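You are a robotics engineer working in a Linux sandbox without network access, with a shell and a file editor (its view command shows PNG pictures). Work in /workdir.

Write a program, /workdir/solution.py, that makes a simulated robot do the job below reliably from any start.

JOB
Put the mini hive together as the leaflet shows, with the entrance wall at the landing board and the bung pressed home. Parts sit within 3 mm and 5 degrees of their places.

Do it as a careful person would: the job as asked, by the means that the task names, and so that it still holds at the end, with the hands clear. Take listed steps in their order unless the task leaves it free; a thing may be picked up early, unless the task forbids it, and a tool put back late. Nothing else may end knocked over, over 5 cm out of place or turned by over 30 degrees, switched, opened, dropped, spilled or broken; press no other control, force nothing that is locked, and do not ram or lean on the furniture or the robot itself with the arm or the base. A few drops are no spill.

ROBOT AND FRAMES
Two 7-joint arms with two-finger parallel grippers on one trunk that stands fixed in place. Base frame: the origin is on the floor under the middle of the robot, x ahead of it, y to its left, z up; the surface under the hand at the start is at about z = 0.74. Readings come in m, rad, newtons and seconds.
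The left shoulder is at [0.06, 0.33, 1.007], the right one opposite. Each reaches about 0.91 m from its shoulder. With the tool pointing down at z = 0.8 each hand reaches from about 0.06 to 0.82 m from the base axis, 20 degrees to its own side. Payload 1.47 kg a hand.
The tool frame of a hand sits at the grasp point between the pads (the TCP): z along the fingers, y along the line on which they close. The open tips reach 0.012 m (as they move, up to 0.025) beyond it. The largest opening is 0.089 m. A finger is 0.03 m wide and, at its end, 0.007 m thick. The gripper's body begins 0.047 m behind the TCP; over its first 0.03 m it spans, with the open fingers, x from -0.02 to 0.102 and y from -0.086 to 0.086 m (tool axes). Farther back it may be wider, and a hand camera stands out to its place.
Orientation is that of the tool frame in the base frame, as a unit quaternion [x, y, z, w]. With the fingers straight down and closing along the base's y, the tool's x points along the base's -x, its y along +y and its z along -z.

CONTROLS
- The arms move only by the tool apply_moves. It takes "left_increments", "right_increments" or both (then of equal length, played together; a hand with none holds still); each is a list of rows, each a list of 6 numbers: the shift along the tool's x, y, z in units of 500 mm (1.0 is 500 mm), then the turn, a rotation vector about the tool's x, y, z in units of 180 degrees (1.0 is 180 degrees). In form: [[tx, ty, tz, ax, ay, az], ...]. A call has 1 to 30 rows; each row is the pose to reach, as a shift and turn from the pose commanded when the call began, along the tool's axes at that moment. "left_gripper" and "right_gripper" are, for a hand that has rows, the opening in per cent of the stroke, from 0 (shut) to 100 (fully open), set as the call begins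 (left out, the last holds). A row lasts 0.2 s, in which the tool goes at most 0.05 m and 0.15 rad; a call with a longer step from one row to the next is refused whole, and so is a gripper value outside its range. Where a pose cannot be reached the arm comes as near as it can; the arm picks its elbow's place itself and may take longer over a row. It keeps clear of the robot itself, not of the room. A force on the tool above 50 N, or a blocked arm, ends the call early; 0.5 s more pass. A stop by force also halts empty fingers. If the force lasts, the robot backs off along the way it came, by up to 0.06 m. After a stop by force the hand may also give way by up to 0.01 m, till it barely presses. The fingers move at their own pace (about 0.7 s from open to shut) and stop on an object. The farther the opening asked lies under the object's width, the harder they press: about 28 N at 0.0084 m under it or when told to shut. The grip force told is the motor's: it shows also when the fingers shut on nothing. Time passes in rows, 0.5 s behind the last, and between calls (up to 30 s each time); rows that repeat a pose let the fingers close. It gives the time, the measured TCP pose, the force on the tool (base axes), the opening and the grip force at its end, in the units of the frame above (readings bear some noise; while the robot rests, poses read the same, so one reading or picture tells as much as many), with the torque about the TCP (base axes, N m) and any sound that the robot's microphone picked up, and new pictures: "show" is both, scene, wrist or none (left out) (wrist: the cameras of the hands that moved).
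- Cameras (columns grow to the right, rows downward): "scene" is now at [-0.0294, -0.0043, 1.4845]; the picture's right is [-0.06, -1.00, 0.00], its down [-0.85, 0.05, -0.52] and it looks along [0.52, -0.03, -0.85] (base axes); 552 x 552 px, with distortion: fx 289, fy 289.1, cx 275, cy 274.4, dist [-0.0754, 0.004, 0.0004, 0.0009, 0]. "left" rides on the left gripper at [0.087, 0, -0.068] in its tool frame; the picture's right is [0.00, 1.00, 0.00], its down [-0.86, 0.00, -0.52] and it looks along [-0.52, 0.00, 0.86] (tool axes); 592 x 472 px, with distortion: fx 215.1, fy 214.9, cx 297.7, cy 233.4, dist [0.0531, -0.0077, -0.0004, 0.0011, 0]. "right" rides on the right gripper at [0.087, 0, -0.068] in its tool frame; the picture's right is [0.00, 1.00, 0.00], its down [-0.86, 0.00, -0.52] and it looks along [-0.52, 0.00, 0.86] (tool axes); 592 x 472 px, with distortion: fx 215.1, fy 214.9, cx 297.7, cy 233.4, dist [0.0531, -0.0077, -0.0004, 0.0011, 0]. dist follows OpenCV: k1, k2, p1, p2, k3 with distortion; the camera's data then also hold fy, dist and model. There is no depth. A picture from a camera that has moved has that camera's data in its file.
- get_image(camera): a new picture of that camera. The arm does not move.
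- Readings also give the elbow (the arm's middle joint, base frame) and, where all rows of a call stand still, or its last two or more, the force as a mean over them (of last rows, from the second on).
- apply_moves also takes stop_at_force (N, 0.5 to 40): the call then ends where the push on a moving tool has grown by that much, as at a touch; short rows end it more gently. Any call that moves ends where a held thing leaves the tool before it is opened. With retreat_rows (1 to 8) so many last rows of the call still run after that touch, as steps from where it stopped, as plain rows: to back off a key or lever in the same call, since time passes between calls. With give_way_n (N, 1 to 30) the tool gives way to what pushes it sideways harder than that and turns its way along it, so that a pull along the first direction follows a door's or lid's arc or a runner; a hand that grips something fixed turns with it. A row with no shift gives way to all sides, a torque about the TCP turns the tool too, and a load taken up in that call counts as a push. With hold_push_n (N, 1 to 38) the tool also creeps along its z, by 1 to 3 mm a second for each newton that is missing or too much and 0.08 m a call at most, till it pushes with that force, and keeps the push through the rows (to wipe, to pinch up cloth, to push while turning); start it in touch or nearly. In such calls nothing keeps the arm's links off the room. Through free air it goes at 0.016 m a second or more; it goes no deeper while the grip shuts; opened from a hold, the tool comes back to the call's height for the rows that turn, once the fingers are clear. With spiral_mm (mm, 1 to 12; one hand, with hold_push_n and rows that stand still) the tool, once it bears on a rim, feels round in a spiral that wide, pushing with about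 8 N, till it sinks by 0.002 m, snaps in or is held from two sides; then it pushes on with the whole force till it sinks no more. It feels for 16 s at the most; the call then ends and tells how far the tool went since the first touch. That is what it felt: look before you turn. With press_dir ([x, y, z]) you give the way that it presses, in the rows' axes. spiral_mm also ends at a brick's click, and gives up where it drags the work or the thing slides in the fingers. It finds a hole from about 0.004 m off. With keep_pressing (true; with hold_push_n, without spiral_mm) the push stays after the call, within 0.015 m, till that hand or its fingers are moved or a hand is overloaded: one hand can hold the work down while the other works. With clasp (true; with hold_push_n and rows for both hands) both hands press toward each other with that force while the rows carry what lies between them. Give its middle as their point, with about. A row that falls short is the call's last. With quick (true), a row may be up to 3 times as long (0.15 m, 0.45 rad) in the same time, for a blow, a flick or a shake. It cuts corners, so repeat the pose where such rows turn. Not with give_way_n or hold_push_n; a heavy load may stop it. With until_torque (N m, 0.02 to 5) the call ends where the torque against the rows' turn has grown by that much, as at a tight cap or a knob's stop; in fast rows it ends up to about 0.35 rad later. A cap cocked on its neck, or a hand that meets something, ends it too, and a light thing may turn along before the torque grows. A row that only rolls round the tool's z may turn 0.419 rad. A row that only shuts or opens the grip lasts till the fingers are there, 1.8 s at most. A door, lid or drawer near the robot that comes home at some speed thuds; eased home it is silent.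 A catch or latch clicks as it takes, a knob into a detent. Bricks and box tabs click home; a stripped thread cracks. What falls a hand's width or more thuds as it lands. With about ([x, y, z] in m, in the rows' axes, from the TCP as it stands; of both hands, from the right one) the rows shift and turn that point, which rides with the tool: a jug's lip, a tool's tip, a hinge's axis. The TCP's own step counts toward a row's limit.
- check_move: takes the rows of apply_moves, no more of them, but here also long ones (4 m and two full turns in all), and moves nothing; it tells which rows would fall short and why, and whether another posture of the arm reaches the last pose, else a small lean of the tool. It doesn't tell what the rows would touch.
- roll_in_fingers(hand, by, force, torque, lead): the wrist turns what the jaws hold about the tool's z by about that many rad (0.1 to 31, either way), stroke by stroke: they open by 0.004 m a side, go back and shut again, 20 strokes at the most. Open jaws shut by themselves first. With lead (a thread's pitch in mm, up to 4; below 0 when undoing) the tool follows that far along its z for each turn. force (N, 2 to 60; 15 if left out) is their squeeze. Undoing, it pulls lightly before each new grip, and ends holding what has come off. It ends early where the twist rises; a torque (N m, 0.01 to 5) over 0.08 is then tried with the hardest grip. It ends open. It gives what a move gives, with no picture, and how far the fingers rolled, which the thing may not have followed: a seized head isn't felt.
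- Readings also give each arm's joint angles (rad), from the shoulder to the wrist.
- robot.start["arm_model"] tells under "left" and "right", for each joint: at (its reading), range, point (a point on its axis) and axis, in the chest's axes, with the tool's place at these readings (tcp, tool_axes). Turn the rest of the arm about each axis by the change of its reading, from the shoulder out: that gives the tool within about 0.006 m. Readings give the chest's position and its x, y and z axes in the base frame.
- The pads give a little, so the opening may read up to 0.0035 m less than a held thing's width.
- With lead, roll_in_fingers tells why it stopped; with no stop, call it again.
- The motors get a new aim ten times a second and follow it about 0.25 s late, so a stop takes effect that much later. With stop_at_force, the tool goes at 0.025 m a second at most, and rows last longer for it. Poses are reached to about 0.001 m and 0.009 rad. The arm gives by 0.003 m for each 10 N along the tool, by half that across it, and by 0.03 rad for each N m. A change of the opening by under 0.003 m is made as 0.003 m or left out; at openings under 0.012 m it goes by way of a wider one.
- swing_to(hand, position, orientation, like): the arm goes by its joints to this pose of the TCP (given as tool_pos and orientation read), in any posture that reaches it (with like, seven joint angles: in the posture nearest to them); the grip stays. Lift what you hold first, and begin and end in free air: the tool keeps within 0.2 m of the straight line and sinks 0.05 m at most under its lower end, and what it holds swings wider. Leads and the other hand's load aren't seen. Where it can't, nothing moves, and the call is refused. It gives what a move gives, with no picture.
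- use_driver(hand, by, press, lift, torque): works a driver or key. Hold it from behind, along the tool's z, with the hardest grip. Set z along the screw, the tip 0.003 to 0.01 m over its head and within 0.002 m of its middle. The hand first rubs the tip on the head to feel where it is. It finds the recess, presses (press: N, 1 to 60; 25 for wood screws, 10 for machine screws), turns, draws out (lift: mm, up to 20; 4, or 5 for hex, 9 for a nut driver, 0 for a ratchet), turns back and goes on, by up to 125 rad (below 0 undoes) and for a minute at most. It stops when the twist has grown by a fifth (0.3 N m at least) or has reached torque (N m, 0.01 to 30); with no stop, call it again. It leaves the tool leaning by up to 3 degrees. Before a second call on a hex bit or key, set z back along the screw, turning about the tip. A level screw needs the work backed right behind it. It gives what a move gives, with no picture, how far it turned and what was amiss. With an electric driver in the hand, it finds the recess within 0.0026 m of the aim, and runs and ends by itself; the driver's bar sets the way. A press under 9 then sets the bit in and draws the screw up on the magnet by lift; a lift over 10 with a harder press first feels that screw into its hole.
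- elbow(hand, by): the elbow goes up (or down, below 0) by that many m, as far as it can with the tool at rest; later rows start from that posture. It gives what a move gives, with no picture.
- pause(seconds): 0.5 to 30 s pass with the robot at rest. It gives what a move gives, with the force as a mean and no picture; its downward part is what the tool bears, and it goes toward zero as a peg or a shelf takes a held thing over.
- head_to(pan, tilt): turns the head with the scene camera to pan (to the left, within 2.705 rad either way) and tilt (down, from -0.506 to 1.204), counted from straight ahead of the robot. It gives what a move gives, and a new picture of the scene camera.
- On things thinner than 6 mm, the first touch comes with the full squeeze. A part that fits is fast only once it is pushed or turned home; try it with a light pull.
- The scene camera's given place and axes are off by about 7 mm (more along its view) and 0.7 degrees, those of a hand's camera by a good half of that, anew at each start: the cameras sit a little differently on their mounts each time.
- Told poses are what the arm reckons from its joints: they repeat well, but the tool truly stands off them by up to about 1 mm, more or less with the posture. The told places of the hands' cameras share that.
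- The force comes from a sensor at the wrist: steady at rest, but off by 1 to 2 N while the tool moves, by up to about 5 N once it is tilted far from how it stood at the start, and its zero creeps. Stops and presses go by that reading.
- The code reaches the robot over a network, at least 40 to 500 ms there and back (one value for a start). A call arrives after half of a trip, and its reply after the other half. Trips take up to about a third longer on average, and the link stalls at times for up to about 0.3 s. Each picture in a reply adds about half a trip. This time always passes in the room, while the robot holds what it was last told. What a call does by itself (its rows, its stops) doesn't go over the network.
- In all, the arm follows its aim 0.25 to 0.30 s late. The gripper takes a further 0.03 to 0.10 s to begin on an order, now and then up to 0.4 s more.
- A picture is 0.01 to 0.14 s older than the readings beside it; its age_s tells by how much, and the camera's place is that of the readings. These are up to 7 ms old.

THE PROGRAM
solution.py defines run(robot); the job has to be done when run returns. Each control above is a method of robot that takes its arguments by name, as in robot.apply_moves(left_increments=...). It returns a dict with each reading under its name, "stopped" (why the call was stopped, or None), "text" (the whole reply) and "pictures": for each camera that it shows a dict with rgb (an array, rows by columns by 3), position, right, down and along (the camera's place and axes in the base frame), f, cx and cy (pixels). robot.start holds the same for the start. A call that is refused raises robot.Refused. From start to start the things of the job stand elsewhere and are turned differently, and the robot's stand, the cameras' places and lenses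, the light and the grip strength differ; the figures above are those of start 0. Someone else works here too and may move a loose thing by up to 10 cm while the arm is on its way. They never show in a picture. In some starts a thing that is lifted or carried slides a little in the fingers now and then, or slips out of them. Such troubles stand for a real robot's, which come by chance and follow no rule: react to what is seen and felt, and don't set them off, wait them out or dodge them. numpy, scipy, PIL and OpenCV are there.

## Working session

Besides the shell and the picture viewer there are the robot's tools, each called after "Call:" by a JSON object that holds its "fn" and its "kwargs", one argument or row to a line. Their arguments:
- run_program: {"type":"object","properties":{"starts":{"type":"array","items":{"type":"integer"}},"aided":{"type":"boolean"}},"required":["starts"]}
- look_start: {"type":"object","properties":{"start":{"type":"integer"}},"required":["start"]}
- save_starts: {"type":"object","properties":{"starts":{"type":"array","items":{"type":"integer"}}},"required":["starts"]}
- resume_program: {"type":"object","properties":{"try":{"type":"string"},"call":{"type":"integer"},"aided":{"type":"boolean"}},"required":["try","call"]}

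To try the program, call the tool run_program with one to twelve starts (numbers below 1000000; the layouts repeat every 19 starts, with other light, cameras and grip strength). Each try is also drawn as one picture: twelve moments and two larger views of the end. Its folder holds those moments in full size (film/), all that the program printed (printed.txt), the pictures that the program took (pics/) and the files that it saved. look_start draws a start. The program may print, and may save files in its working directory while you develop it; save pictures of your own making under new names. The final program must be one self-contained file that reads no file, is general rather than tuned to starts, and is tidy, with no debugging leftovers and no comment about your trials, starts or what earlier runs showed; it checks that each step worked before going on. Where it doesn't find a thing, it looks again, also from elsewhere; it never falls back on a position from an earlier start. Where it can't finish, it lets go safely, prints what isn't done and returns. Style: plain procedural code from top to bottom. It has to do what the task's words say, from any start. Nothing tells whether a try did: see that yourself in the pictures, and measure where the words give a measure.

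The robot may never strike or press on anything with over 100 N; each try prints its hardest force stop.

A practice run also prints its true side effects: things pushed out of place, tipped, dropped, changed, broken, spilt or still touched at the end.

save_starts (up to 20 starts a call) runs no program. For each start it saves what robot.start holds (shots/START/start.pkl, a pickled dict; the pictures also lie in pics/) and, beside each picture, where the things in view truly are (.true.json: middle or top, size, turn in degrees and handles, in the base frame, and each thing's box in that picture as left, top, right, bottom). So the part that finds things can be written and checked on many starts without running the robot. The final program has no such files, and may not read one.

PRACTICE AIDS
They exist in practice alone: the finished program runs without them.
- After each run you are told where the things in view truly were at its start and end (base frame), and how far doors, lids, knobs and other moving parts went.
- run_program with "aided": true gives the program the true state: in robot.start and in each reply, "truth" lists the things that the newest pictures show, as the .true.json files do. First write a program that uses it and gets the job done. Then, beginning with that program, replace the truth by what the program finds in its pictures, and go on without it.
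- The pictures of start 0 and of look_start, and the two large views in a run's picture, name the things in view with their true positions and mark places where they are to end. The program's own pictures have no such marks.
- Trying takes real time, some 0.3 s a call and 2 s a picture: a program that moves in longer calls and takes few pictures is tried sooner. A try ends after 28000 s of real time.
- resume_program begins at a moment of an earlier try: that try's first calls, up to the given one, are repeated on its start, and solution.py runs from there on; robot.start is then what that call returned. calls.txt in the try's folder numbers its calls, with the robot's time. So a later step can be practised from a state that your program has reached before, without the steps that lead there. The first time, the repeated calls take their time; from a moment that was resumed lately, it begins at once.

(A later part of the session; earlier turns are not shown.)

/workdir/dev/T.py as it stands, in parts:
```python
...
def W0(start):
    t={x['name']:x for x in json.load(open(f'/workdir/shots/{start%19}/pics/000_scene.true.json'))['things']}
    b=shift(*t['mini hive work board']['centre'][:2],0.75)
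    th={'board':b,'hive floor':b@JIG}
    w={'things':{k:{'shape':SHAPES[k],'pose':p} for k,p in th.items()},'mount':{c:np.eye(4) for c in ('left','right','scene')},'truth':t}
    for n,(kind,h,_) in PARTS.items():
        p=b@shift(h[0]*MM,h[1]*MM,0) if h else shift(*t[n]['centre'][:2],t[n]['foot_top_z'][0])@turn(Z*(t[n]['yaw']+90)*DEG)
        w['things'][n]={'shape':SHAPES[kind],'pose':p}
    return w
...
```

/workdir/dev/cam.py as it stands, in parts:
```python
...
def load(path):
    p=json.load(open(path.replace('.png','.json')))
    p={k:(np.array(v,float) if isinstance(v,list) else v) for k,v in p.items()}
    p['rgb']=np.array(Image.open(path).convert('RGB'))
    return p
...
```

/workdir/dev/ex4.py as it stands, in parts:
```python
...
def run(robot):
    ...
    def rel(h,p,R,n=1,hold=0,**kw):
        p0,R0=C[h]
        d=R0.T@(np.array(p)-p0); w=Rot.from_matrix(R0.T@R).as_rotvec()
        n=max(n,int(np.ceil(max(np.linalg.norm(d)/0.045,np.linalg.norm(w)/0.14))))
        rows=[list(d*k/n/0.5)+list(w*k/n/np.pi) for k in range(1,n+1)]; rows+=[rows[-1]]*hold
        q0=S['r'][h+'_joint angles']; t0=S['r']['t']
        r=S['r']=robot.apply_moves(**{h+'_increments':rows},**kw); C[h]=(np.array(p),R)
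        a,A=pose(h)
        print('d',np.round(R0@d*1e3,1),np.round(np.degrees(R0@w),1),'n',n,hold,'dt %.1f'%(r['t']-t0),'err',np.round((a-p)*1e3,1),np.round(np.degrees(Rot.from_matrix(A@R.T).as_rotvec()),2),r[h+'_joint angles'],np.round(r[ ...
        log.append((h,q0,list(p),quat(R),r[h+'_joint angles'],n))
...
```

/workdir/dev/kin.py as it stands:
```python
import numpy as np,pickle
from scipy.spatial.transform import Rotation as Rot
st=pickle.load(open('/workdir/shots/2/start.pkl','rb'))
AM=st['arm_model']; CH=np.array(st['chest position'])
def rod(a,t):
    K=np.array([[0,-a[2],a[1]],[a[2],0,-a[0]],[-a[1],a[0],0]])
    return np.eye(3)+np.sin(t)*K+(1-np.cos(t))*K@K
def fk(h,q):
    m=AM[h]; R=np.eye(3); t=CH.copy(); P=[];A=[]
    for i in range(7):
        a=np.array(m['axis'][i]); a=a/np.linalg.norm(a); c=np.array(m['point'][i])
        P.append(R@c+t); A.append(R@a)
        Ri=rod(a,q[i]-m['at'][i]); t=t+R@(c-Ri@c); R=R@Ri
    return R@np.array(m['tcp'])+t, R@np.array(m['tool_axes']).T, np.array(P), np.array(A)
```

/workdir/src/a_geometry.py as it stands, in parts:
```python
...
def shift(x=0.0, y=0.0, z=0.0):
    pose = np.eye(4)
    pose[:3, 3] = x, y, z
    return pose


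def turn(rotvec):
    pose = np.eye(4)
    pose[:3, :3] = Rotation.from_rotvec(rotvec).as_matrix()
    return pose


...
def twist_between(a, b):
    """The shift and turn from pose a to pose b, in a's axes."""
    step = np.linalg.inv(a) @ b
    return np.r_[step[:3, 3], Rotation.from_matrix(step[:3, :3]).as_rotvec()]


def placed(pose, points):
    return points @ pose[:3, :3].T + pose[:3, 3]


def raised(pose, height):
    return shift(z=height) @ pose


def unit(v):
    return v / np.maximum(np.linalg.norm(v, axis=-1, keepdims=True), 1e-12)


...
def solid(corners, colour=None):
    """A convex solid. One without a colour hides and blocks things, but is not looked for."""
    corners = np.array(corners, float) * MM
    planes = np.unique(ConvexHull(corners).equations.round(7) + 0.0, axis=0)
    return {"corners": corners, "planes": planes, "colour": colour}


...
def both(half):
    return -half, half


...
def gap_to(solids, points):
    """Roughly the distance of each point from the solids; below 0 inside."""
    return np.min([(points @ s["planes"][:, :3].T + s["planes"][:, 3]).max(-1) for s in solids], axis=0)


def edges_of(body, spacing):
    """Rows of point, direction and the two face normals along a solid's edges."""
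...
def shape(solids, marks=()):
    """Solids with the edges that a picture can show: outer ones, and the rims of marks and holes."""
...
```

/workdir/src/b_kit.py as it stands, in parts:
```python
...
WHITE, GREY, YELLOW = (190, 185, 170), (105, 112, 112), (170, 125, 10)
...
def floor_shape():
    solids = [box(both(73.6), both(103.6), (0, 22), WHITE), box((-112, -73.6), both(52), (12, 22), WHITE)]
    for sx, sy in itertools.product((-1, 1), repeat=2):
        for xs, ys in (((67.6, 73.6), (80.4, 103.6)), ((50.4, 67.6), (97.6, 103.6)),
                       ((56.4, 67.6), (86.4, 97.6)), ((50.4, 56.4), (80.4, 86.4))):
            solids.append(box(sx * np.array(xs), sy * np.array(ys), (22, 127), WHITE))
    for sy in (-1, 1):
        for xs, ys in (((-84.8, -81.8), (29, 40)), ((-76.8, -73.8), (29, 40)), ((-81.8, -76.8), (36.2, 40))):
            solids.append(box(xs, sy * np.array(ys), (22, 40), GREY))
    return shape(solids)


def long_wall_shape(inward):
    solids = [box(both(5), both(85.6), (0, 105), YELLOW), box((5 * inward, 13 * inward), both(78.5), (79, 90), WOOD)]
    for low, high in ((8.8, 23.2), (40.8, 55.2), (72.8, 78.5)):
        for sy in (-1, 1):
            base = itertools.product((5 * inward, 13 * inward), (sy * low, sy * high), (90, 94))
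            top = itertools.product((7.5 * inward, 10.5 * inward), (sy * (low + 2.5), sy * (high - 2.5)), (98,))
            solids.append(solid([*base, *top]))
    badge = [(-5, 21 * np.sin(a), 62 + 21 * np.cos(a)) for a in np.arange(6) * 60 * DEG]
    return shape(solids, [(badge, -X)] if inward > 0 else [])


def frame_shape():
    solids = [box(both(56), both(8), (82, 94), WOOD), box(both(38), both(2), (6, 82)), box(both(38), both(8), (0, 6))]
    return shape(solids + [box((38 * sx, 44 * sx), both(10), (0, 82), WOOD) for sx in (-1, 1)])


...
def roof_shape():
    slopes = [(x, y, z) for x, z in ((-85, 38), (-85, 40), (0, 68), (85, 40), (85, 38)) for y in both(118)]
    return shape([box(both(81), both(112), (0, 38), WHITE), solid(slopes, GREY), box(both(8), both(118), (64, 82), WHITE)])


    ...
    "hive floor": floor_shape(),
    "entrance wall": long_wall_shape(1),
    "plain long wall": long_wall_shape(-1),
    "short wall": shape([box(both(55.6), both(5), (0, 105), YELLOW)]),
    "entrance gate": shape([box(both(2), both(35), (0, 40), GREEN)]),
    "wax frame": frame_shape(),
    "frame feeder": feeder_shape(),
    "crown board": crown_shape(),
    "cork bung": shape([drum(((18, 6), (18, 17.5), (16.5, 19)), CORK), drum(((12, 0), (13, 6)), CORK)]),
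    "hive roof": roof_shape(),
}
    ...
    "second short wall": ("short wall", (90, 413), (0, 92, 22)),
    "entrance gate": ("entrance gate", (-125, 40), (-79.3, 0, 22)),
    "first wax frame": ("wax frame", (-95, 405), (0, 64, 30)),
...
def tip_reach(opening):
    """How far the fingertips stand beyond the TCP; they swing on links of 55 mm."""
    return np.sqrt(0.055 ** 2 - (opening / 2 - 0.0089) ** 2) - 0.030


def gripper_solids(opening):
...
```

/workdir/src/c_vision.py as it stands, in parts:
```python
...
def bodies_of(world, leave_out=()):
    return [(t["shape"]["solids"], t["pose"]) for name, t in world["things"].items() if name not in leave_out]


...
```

View /tmp/a.png

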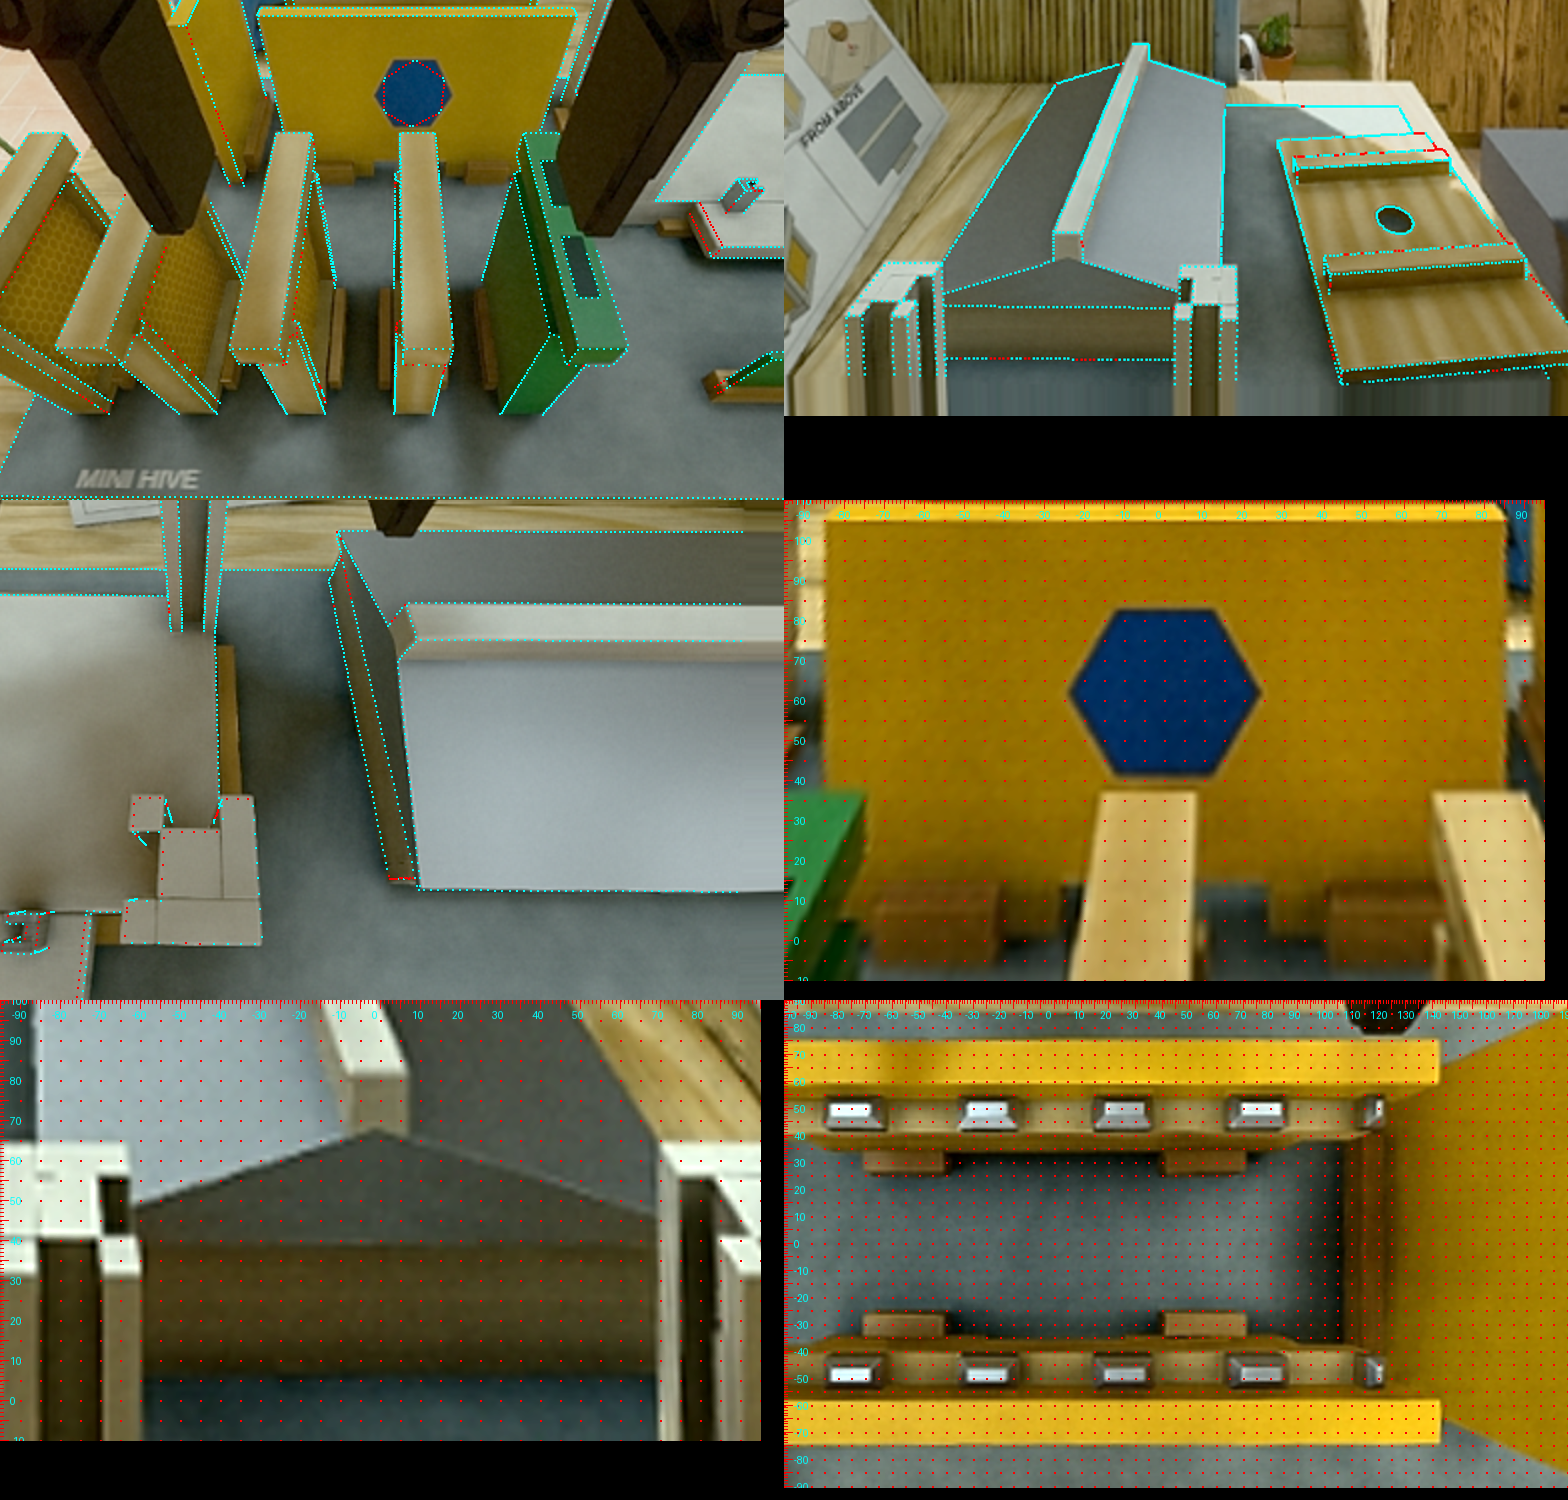

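```bash
cd /workdir/dev; python3 - <<'E'
import re
p='/workdir/src/b_kit.py'; s=open(p).read()
s=s.replace("box(both(73.6), both(103.6), (0, 22), WHITE), box((-112, -73.6), both(52), (12, 22), WHITE)","box(both(73.8), both(103.8), (0, 22), WHITE), box((-112, -73.8), both(53.2), (12, 22), WHITE)")
s=s.replace("""(((67.6, 73.6), (80.4, 103.6)), ((50.4, 67.6), (97.6, 103.6)),
                       ((56.4, 67.6), (86.4, 97.6)), ((50.4, 56.4), (80.4, 86.4))):""","""(((67.6, 73.8), (80.2, 103.8)), ((50.2, 67.6), (97.6, 103.8)),
                       ((56.4, 67.6), (86.4, 97.6)), ((50.2, 56.4), (80.2, 86.4))):""")
s=s.replace("(((-84.8, -81.8), (29, 40)), ((-76.8, -73.8), (29, 40)), ((-81.8, -76.8), (36.2, 40)))","(((-84.6, -81.6), (28.6, 39.6)), ((-76.6, -73.6), (28.6, 39.6)), ((-81.6, -76.6), (35.8, 39.6)))")
s=s.replace("(-5, 21 * np.sin(a), 62 + 21 * np.cos(a))","(-5, 24 * np.cos(a), 62 + 24 * np.sin(a))")
s=s.replace("(-79.3, 0, 22)","(-79.1, 0, 22)").replace("box(both(81), both(112), (0, 38), WHITE)","box(both(80.5), both(112.5), (0, 38), WHITE)")
s=s.replace("box(both(56), both(8), (82, 94)","box(both(55.8), both(8), (82, 94)")
open(p,'w').write(s)
E
ls ../runs/006_start0; python3 - <<'E'
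from kin import *
import json,glob
from scipy.optimize import least_squares
np.set_printoptions(precision=3,suppress=True)
log=json.load(open(glob.glob('../runs/006_start0/**/log.json',recursive=True)[0]))
def sim(h,q,p,R,W):
    q=np.array(q); p0,R0,_,_=fk(h,q); w=Rot.from_matrix(R@R0.T).as_rotvec()
    for k in range(1,21):
        pt=p0+(np.array(p)-p0)*k/20; Rt=Rot.from_rotvec(w*k/20).as_matrix()@R0
        for _ in range(2):
            a,A,P,Ax=fk(h,q); J=np.r_[np.cross(Ax,a-P).T,Ax.T]; e=np.r_[pt-a,Rot.from_matrix(Rt@A.T).as_rotvec()]
            q=q+W*(J.T@np.linalg.solve((J*W)@J.T+1e-6*np.eye(6),e))
    return q
for h,q0,p,o,q1,n in log:
    if np.abs(np.array(q1)-q0).max()>0.05 and abs(q1[6])<3 and abs(q0[6])<3:
        print(np.array(q1)-q0, sim(h,q0,p,Rot.from_quat(o).as_matrix(),np.ones(7))-q1)
E
```

```text
calls.txt
film
film.png
log.json
pics
printed.txt
solution.py
[ 0.     0.103 -0.035 -0.091  0.03  -0.008 -0.056] [ 0.001 -0.002  0.001  0.002 -0.006 -0.001  0.002]
[-0.004 -0.103  0.038  0.091 -0.03   0.007  0.054] [ 0.003  0.    -0.001 -0.    -0.003  0.002  0.   ]
[ 0.     0.099 -0.033 -0.089  0.028 -0.009 -0.052] [ 0.001  0.002 -0.001 -0.    -0.003  0.001 -0.   ]
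[-0.003 -0.099  0.037  0.089 -0.026  0.01   0.052] [ 0.003  0.001 -0.002 -0.    -0.004  0.001 -0.001]
[-0.031 -0.045 -0.034  0.035 -0.022  0.005 -0.052] [ 0.002  0.001  0.001 -0.    -0.004  0.001  0.003]
[-0.003  0.023 -0.008  0.07  -0.002 -0.089 -0.005] [ 0.002  0.001  0.001 -0.002 -0.002 -0.     0.004]
[ 0.    -0.025  0.012 -0.067  0.     0.088  0.005] [ 0.002  0.004 -0.    -0.003 -0.001  0.001  0.002]
[-0.002  0.028 -0.009  0.065  0.002 -0.089 -0.005] [ 0.001 -0.002  0.     0.    -0.003  0.     0.003]
[-0.002 -0.024  0.012 -0.068  0.     0.09   0.003] [ 0.003 -0.    -0.001 -0.    -0.002  0.     0.003]
[ 0.024 -0.002 -0.021  0.    -0.007  0.    -0.165] [ 0.002 -0.001  0.    -0.    -0.003  0.001  0.002]
[-0.027  0.003  0.025  0.     0.009 -0.001  0.171] [ 0.002 -0.001 -0.001 -0.    -0.003  0.001 -0.002]
[ 0.036  0.47   0.019 -0.477  0.16   0.031 -0.018] [ 0.009 -0.002 -0.009  0.004 -0.001 -0.003 -0.003]
[-0.656  0.33   0.119  0.58   0.148  0.038 -0.161] [ 0.049  0.37  -0.096  0.097 -0.267  0.072 -0.181]
[ 0.544 -0.454 -0.185 -0.555 -0.076 -0.173  0.088] [-0.008  0.182  0.014  0.136 -0.102 -0.1   -0.097]
```

```bash
cd /workdir/src; cat > e_plan.py <<'E'
# ---------------------------------------------------------------- planning

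HANDS = ("left", "right")
SIDE = {"left": 1, "right": -1}

# Space that the arms keep out of, in the work board's frame: the table, and what is beside and behind it.
ROOM = [box((-220, 600), both(520), (-80, -10)), box((-10, 600), (-560, -490), (-10, 1200)),
        box((540, 600), both(560), (-10, 1200)),
        solid([(x, y, z) for x, z in ((210, -10), (210, 120), (310, 280), (600, 280), (600, -10)) for y in both(520)])]
NECK = [box((-200, 20), both(50), (0, 1560))]


def arm_chain(job, hand, angles):
    """For many postures at once: the tool's pose, and a point and the axis of every joint."""
    model = job["arms"][hand]
    frame = np.tile(job["chest"], (len(angles), 1, 1))
    points, axes = [], []
    for k, (point, axis) in enumerate(zip(np.array(model["point"]), unit(np.array(model["axis"])))):
        points.append(frame[:, :3, :3] @ point + frame[:, :3, 3])
        axes.append(frame[:, :3, :3] @ axis)
        step = np.tile(np.eye(4), (len(angles), 1, 1))
        step[:, :3, :3] = Rotation.from_rotvec(np.outer(angles[:, k] - model["at"][k], axis)).as_matrix()
        step[:, :3, 3] = point - step[:, :3, :3] @ point
        frame = frame @ step
    tool = shift(*model["tcp"])
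    tool[:3, :3] = Rotation.from_matrix(np.array(model["tool_axes"]).T).as_matrix()
    return frame @ tool, np.stack(points, 1), np.stack(axes, 1)


def pose_errors(tools, goals):
    turns = Rotation.from_matrix(goals[:, :3, :3] @ tools[:, :3, :3].transpose(0, 2, 1)).as_rotvec()
    return np.c_[goals[:, :3, 3] - tools[:, :3, 3], turns]


def follow(job, hand, angles, goals, rounds):
    """Bring postures to the goals by the least joint motion, as the arm itself does."""
    for _ in range(rounds):
        tools, points, axes = arm_chain(job, hand, angles)
        slopes = np.concatenate([np.cross(axes, tools[:, None, :3, 3] - points), axes], 2)
        square = slopes.transpose(0, 2, 1) @ slopes + 2e-5 * np.eye(6)
        step = (slopes @ np.linalg.solve(square, pose_errors(tools, goals)[..., None]))[..., 0]
        angles = angles + step / np.maximum(1, abs(step).max(1, keepdims=True) / 0.3)
    return angles


def postures_for(job, hand, goals):
    """Elbow-up postures for each goal, with the elbow swung to several sides. Also gives each one's goal."""
    swings = (-0.6, -0.2, 0.2, 0.6)
    index = np.repeat(np.arange(len(goals)), len(swings))
    model, swing = job["arms"][hand], np.tile(swings, len(goals))
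    toward = goals[index, :3, 3] - 0.25 * goals[index, :3, 2] - placed(job["chest"], np.array(model["point"][0]))
    sense = np.sign(model["axis"][0][2])
    angles = np.zeros((len(index), 7)) + (0, 0.3, 0, 1.7, 0, 1.2, 0)
    angles[:, 0], angles[:, 2] = sense * np.arctan2(toward[:, 1], toward[:, 0]) + 1.5 * swing, -1.5 * swing
    tools, _, axes = arm_chain(job, hand, angles)
    wanted = goals[index, :3, 0]
    angles[:, 6] = np.arctan2((np.cross(tools[:, :3, 0], wanted) * axes[:, 6]).sum(1), (tools[:, :3, 0] * wanted).sum(1))
    angles = follow(job, hand, angles, goals[index], 20)
    angles[:, ::2] = (angles[:, ::2] + np.pi) % (2 * np.pi) - np.pi
    return angles, index


def room_gap(job, points):
    in_room = gap_to(ROOM, placed(np.linalg.inv(job["world"]["things"]["board"]["pose"]), points))
    return np.minimum(in_room, gap_to(NECK, points))


def strain(job, hand, angles, goals=None):
    """How awkward each posture is: near a joint's end, stretched, with a low elbow or close to the room."""
    tools, points, axes = arm_chain(job, hand, angles)
    ranges = np.array(job["arms"][hand]["range"])
    play = np.minimum(angles - ranges[:, 0], ranges[:, 1] - angles).min(1)
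    elbow, wrist = points[:, 3], points[:, 5]
    bend = wrist + axes[:, 4] * ((elbow - wrist) * axes[:, 4]).sum(1, keepdims=True)
    links = np.stack([elbow, wrist, points[:, 6]] + [bend + k * (wrist - bend) for k in (0.1, 0.3, 0.5, 0.75)], 1)
    over_kit = links[..., 2].min(1) - job["world"]["things"]["board"]["pose"][2, 3] - 0.13
    gap = np.minimum(room_gap(job, links).min(1), over_kit) - 0.06
    lens = tools[:, :3, :3] @ (0.09, 0, -0.08) + tools[:, :3, 3]
    hand_gap = room_gap(job, np.stack([lens, tools[:, :3, 3] - 0.1 * tools[:, :3, 2]], 1)).min(1)
    cost = ((0.5 - play).clip(0) / 0.25) ** 2 + ((1.15 - angles[:, 3]).clip(0) / 0.2) ** 2
    cost += ((0.08 - gap).clip(0) / 0.04) ** 2 + ((points[:, 0, 2] + 0.15 - elbow[:, 2]).clip(0) / 0.1) ** 2
    barred = (play < 0.12) | (angles[:, 3] < 0.62) | (gap < 0.015) | (hand_gap < 0.025)
    if goals is not None:
        barred |= abs(pose_errors(tools, goals)).max(1) > 0.002
    return np.where(barred, np.inf, cost)


def between(a, b, part):
    """The poses that lie this part of the way from poses a to poses b."""
    errors, out = pose_errors(a, b) * part, a.copy()
    out[:, :3, 3] += errors[:, :3]
    out[:, :3, :3] = Rotation.from_rotvec(errors[:, 3:]).as_matrix() @ a[:, :3, :3]
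    return out


def rate_routes(job, hand, routes):
    """For routes of tool poses: the cost of the best first posture for each, and that posture."""
    first, index = postures_for(job, hand, routes[:, 0])
    cost = strain(job, hand, first, routes[index, 0])
    live = np.flatnonzero(np.isfinite(cost))
    angles = first[live]
    for leg in range(1, routes.shape[1]):
        if len(live) == 0:
            break
        a, b = routes[index[live], leg - 1], routes[index[live], leg]
        count = int(np.ceil((abs(pose_errors(a, b)) / (0.05, 0.05, 0.05, 0.25, 0.25, 0.25)).max() + 0.01))
        for k in range(1, count + 1):
            goals = between(a, b, k / count)
            angles = follow(job, hand, angles, goals, 3)
            cost[live] = np.maximum(cost[live], strain(job, hand, angles, goals))
        angles, live = angles[np.isfinite(cost[live])], live[np.isfinite(cost[live])]
    now = np.array(job["reading"][hand + "_joint angles"])
    cost[live] += 0.15 * np.linalg.norm(first[live] - now, axis=1)
    for part in (0.2, 0.35, 0.5, 0.65, 0.8):
        if len(live):
            cost[live] += np.where(np.isfinite(strain(job, hand, now + part * (first[live] - now))), 0, 10)
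    best = cost.reshape(len(routes), -1).argmin(1) + np.arange(len(routes)) * (len(cost) // len(routes))
    return cost[best], first[best]


def hand_points(opening):
    solids = gripper_solids(opening) + CAMERA_BODY
    return np.concatenate([edges_of(s, 9 * MM)[:, 0] for s in solids] + [s["corners"] for s in solids])


def hand_gaps(tools, opening, bodies):
    """How far the gripper stays from the bodies at each of these tool poses, up to 20 mm."""
    points = np.einsum("nij,pj->npi", tools[:, :3, :3], hand_points(opening)) + tools[:, None, :3, 3]
    gaps = np.full(points.shape[:2], 0.02)
    for solids, pose in bodies:
        local = placed(np.linalg.inv(pose), points)
        corners = np.concatenate([s["corners"] for s in solids])
        near = ((local > corners.min(0) - 0.02) & (local < corners.max(0) + 0.02)).all(-1)
        gaps[near] = np.minimum(gaps[near], gap_to(solids, local[near]))
    return gaps.min(1)


def pinch(tip, across, lean, width):
    """The tool's pose with its fingertips at tip (mm), closing along across, leaning about that line."""
    fingers = Rotation.from_rotvec(across * lean).apply(-Z)
    tool = shift(*(np.array(tip) * MM - tip_reach(width) * fingers))
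    tool[:3, :3] = np.array([np.cross(across, fingers), across, fingers]).T
    return tool


# kind: middles of the upper edges to take it by, the line on which the fingers close, the width
# there, how deep the fingers may go and how far from the middle they may take it (mm)
HOLDS = {
    "entrance wall": ([(4, 0, 105)], X, 18, (36, 29), (0, 25, 50)),
    "plain long wall": ([(-4, 0, 105)], X, 18, (36, 29), (0, 25, 50)),
    "short wall": ([(0, 0, 105)], Y, 10, (34, 25), (0, 15, 28)),
    "wax frame": ([(0, 0, 94)], Y, 16, (13,), (0, 12, 22)),
    "frame feeder": ([(0, 0, 94)], Y, 16, (11,), (0, 12, 22)),
    "crown board": ([(0, -50, 22), (0, 50, 22)], Y, 14, (12.5,), (0,)),
    "hive roof": ([(0, 0, 82)], X, 16, (15,), (0,)),
}


def grips_for(kind, pose):
    """Ways to take a part that lies at this pose: (cost, tool pose in the part's frame, width)."""
    grips = []
    if kind == "entrance gate":
        for lean, sense in itertools.product((22, 30, 38, 46, 54), (-1, 1)):
            slope = lean * DEG
            tip = np.array([7.5 - 16 * np.cos(slope), 0, 21 + 13 * np.tan(slope) - 16 * np.sin(slope)])
            grips.append((((lean - 30) / 10) ** 2, pinch(tip, sense * Y, -sense * slope, 0.07), 0.07))
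    elif kind == "cork bung":
        up = pose[2, :3]
        tilt = np.arccos(min(up[2], 1.0))
        level = unit(np.cross(Z, up)) if tilt > 12 * DEG else None
        lines = [level, -level] if level is not None else [turn(Z * k * 30 * DEG)[:3, 0] for k in range(12)]
        for across, part, deep in itertools.product(lines, (0, 0.5, 1) if level is not None else (0,), (11, 9)):
            lean = part * tilt * np.sign(across @ level) if level is not None else 0.0
            tip = np.array([0, 0, 19 - deep]) + 4 * np.sin(abs(lean)) * up
            grips.append((3 * lean ** 2 + 0.3 * (11 - deep), pinch(tip, across, lean, 0.036), 0.036))
    else:
        tops, across, width, depths, offsets = HOLDS[kind]
        leans = (0, 12, -12, 24, -24, 34, -34, 43, -43, 51, -51, 58, -58)
        for top, lean, sense, deep, offset in itertools.product(tops, leans, (-1, 1), depths, offsets):
            back = np.sign(lean) * np.cross(across, Z)
            if lean or not offset:
                tip = np.array(top) + offset * back - (deep - 16 * np.sin(abs(lean) * DEG)) * Z
                cost = (lean / 20) ** 2 + (offset / 18) ** 2 + 0.1 * (depths[0] - deep)
                grips.append((cost, pinch(tip, sense * across, sense * lean * DEG, width * MM), width * MM))
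    return grips


def seat_of(world, name):
    """Where a part belongs, and the poses in which it fits there just as well."""
    kind, _, place = PARTS[name]
    seat = world["things"]["hive floor"]["pose"] @ shift(*np.array(place) * MM)
    if kind == "cork bung":
        seat = world["things"]["crown board"]["pose"] @ shift(z=2 * MM)
        return [seat @ turn(Z * k * 30 * DEG) for k in range(12)]
    return [seat] if "wall" in kind and kind != "short wall" else [seat, seat @ turn(Z * np.pi)]


def carry_height(world, name):
    """The height at which a part's foot passes over all that is on its way."""
    over = {"entrance gate": 40, "cork bung": 149, "hive roof": 149}.get(name, 127)
    return world["things"]["board"]["pose"][2, 3] + (over + 20) * MM


def plan_part(job, name):
    """Choose the hand, the grip and the arm's posture for taking a part and setting it in."""
    world = job["world"]
    lies, height = world["things"][name]["pose"], carry_height(world, name)
    grips = grips_for(PARTS[name][0], lies)
    tools, width = np.array([g[1] for g in grips]), grips[0][2]
    others = bodies_of(world, [name]) + [(ROOM, world["things"]["board"]["pose"])]
    own = world["things"][name]["shape"]["solids"]
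    clear = np.minimum(hand_gaps(lies @ tools, min(width + 0.014, 0.086), others), hand_gaps(tools, width + 0.008, [(own, np.eye(4))]) + 0.003)
    options = []
    for seat in seat_of(world, name):
        swivel = np.linalg.norm(twist_between(lies, seat)[3:])
        if swivel > 100 * DEG:
            continue
        gaps = np.minimum(clear, hand_gaps(seat @ tools, width + 0.006, others))
        for (cost, tool, _), gap in zip(grips, gaps):
            if gap > 0.0015:
                lifted, over = raised(lies, height - lies[2, 3]), raised(seat, height - seat[2, 3])
                entry = raised(lies @ tool, max(height + 0.09 - (lies @ tool)[2, 3], 0.08, height - lies[2, 3]))
                route = [entry, lies @ tool, lifted @ tool, over @ tool, seat @ tool]
                options.append((cost + swivel ** 2 + ((0.008 - gap).clip(0) / 0.004) ** 2, tool, seat, route))
    best = None
    for hand in HANDS if options else ():
        costs, postures = rate_routes(job, hand, np.array([o[3] for o in options]))
        costs += [o[0] for o in options]
        k = costs.argmin()
        if np.isfinite(costs[k]) and (best is None or costs[k] < best["cost"]):
            best = {"cost": costs[k], "hand": hand, "posture": postures[k], "tool": options[k][1], "width": width,
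                    "swivel": np.linalg.inv(seat_of(world, name)[0]) @ options[k][2], "entry": options[k][3][0]}
    return best


E
cd ../dev; cat > plantest.py <<'E'
from T import *
import sys
def mkjob(s):
    st=pickle.load(open(f'/workdir/shots/{s}/start.pkl','rb'))
    return {'arms':st['arm_model'],'chest':shift(*st['chest position']),'reading':st,'world':W0(s)}
if __name__=='__main__':
  for s in map(int,sys.argv[1:]):
    job=mkjob(s); w=job['world']; t=w['truth']['cork bung']
    if t['tilt']>0: w['things']['cork bung']['pose']=shift(*t['centre'])@turn(-Y*t['tilt']*DEG)@shift(z=-0.0095)
    print('start',s,w['things']['board']['pose'][:2,3]); t0=time.time()
    for n in PARTS:
        p=plan_part(job,n)
        if p is None: print('   ',n,'NONE')
        else:
            T=w['things'][n]['pose']@p['tool']
            print('    %-18s %-5s cost %5.1f lean %3.0f z%s x%s tcp%s q%s'%(n,p['hand'],p['cost'],np.degrees(np.arccos(-T[2,2].clip(-1,1))),T[:2,2].round(1),T[:3,0].round(1),(p['tool'][:3,3]*1e3).round(),p['posture'].round(1)))
            job['reading'][p['hand']+'_joint angles']=p['posture']
        w['things'][n]['pose']=seat_of(w,n)[0]
    print(time.time()-t0)
E
python3 plantest.py 0 10 14
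```

```text
start 0 [ 0.42 -0.05]
    entrance wall      left  cost   0.7 lean   0 z[0. 0.] x[ 0. -1.  0.] tcp[ 4.  0. 94.] q[ 0.7 -0.1 -0.3  2.1 -0.   1.2 -1.2]
    plain long wall    left  cost   0.5 lean   0 z[0. 0.] x[ 0. -1.  0.] tcp[-4.  0. 94.] q[ 0.6  0.1 -0.3  1.8  0.   1.2 -1.3]
    first short wall   left  cost   0.6 lean   0 z[0. 0.] x[1. 0. 0.] tcp[ 0.  0. 96.] q[ 0.4 -0.1 -0.3  2.1 -0.   1.2  0.1]
    second short wall  left  cost   0.5 lean   0 z[0. 0.] x[1. 0. 0.] tcp[ 0.  0. 96.] q[ 0.2 -0.1 -0.3  2.1 -0.   1.2 -0.1]
    entrance gate NONE
    first wax frame NONE
    second wax frame NONE
    third wax frame NONE
    fourth wax frame NONE
    frame feeder NONE
    crown board NONE
    cork bung NONE
    hive roof          right cost   0.9 lean   0 z[0. 0.] x[0. 1. 0.] tcp[ 0.  0. 92.] q[ 0.3 -0.1 -0.3  2.  -0.   1.2 -1.6]
4.204131126403809
start 10 [ 0.57 -0.2 ]
    entrance wall      right cost   1.2 lean  12 z[0.  0.2] x[0.  1.  0.2] tcp[ 4. -5. 97.] q[ 0.9  0.7 -0.7  1.1  0.6  1.4 -1.3]
    plain long wall    right cost   4.5 lean  34 z[0.  0.6] x[0.  0.8 0.6] tcp[ -4. -14.  99.] q[ 0.6  0.8 -0.5  0.9  0.9  1.4 -1.5]
    first short wall   right cost   4.7 lean  34 z[0.6 0. ] x[0.8 0.  0.6] tcp[-14.   0. 101.] q[ 1.   0.8 -0.4  1.  -0.2  0.9  0.9]
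    second short wall  left  cost   2.4 lean  24 z[0.4 0. ] x[-0.9  0.  -0.4] tcp[-10.   0. 100.] q[-0.5  0.2  0.8  1.9 -0.4  0.7 -2.7]
    entrance gate NONE
    first wax frame NONE
    second wax frame NONE
    third wax frame NONE
    fourth wax frame NONE
    frame feeder NONE
    crown board NONE
    cork bung NONE
    hive roof          right cost   1.0 lean   0 z[0. 0.] x[ 0. -1.  0.] tcp[ 0.  0. 92.] q[ 0.2  0.6 -0.8  1.2  0.4  1.5  1.1]
5.2771995067596436
start 14 [ 0.62 -0.1 ]
    entrance wall      left  cost   2.5 lean  24 z[ 0.  -0.4] x[ 0.  -0.9  0.4] tcp[ 4. 10. 98.] q[ 0.3  0.5 -0.2  1.3  0.5  1.3 -1.6]
    plain long wall NONE
    first short wall   left  cost   8.2 lean  43 z[0.7 0. ] x[0.7 0.  0.7] tcp[-17.   0. 100.] q[ 0.4  0.2 -0.4  2.1 -0.2  0.1  0.3]
    second short wall  left  cost   1.7 lean  12 z[0.2 0. ] x[1.  0.  0.2] tcp[-20.   0.  99.] q[ 0.3  0.4 -0.3  1.5  0.1  1.  -0. ]
    entrance gate NONE
    first wax frame NONE
    second wax frame NONE
    third wax frame NONE
    fourth wax frame NONE
    frame feeder NONE
    crown board NONE
    cork bung NONE
    hive roof          right cost   4.1 lean  12 z[0.  0.2] x[0.  1.  0.2] tcp[ 0. -5. 95.] q[-0.3  0.8  0.3  0.8 -0.   1.6 -1.7]
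5.781968355178833
```

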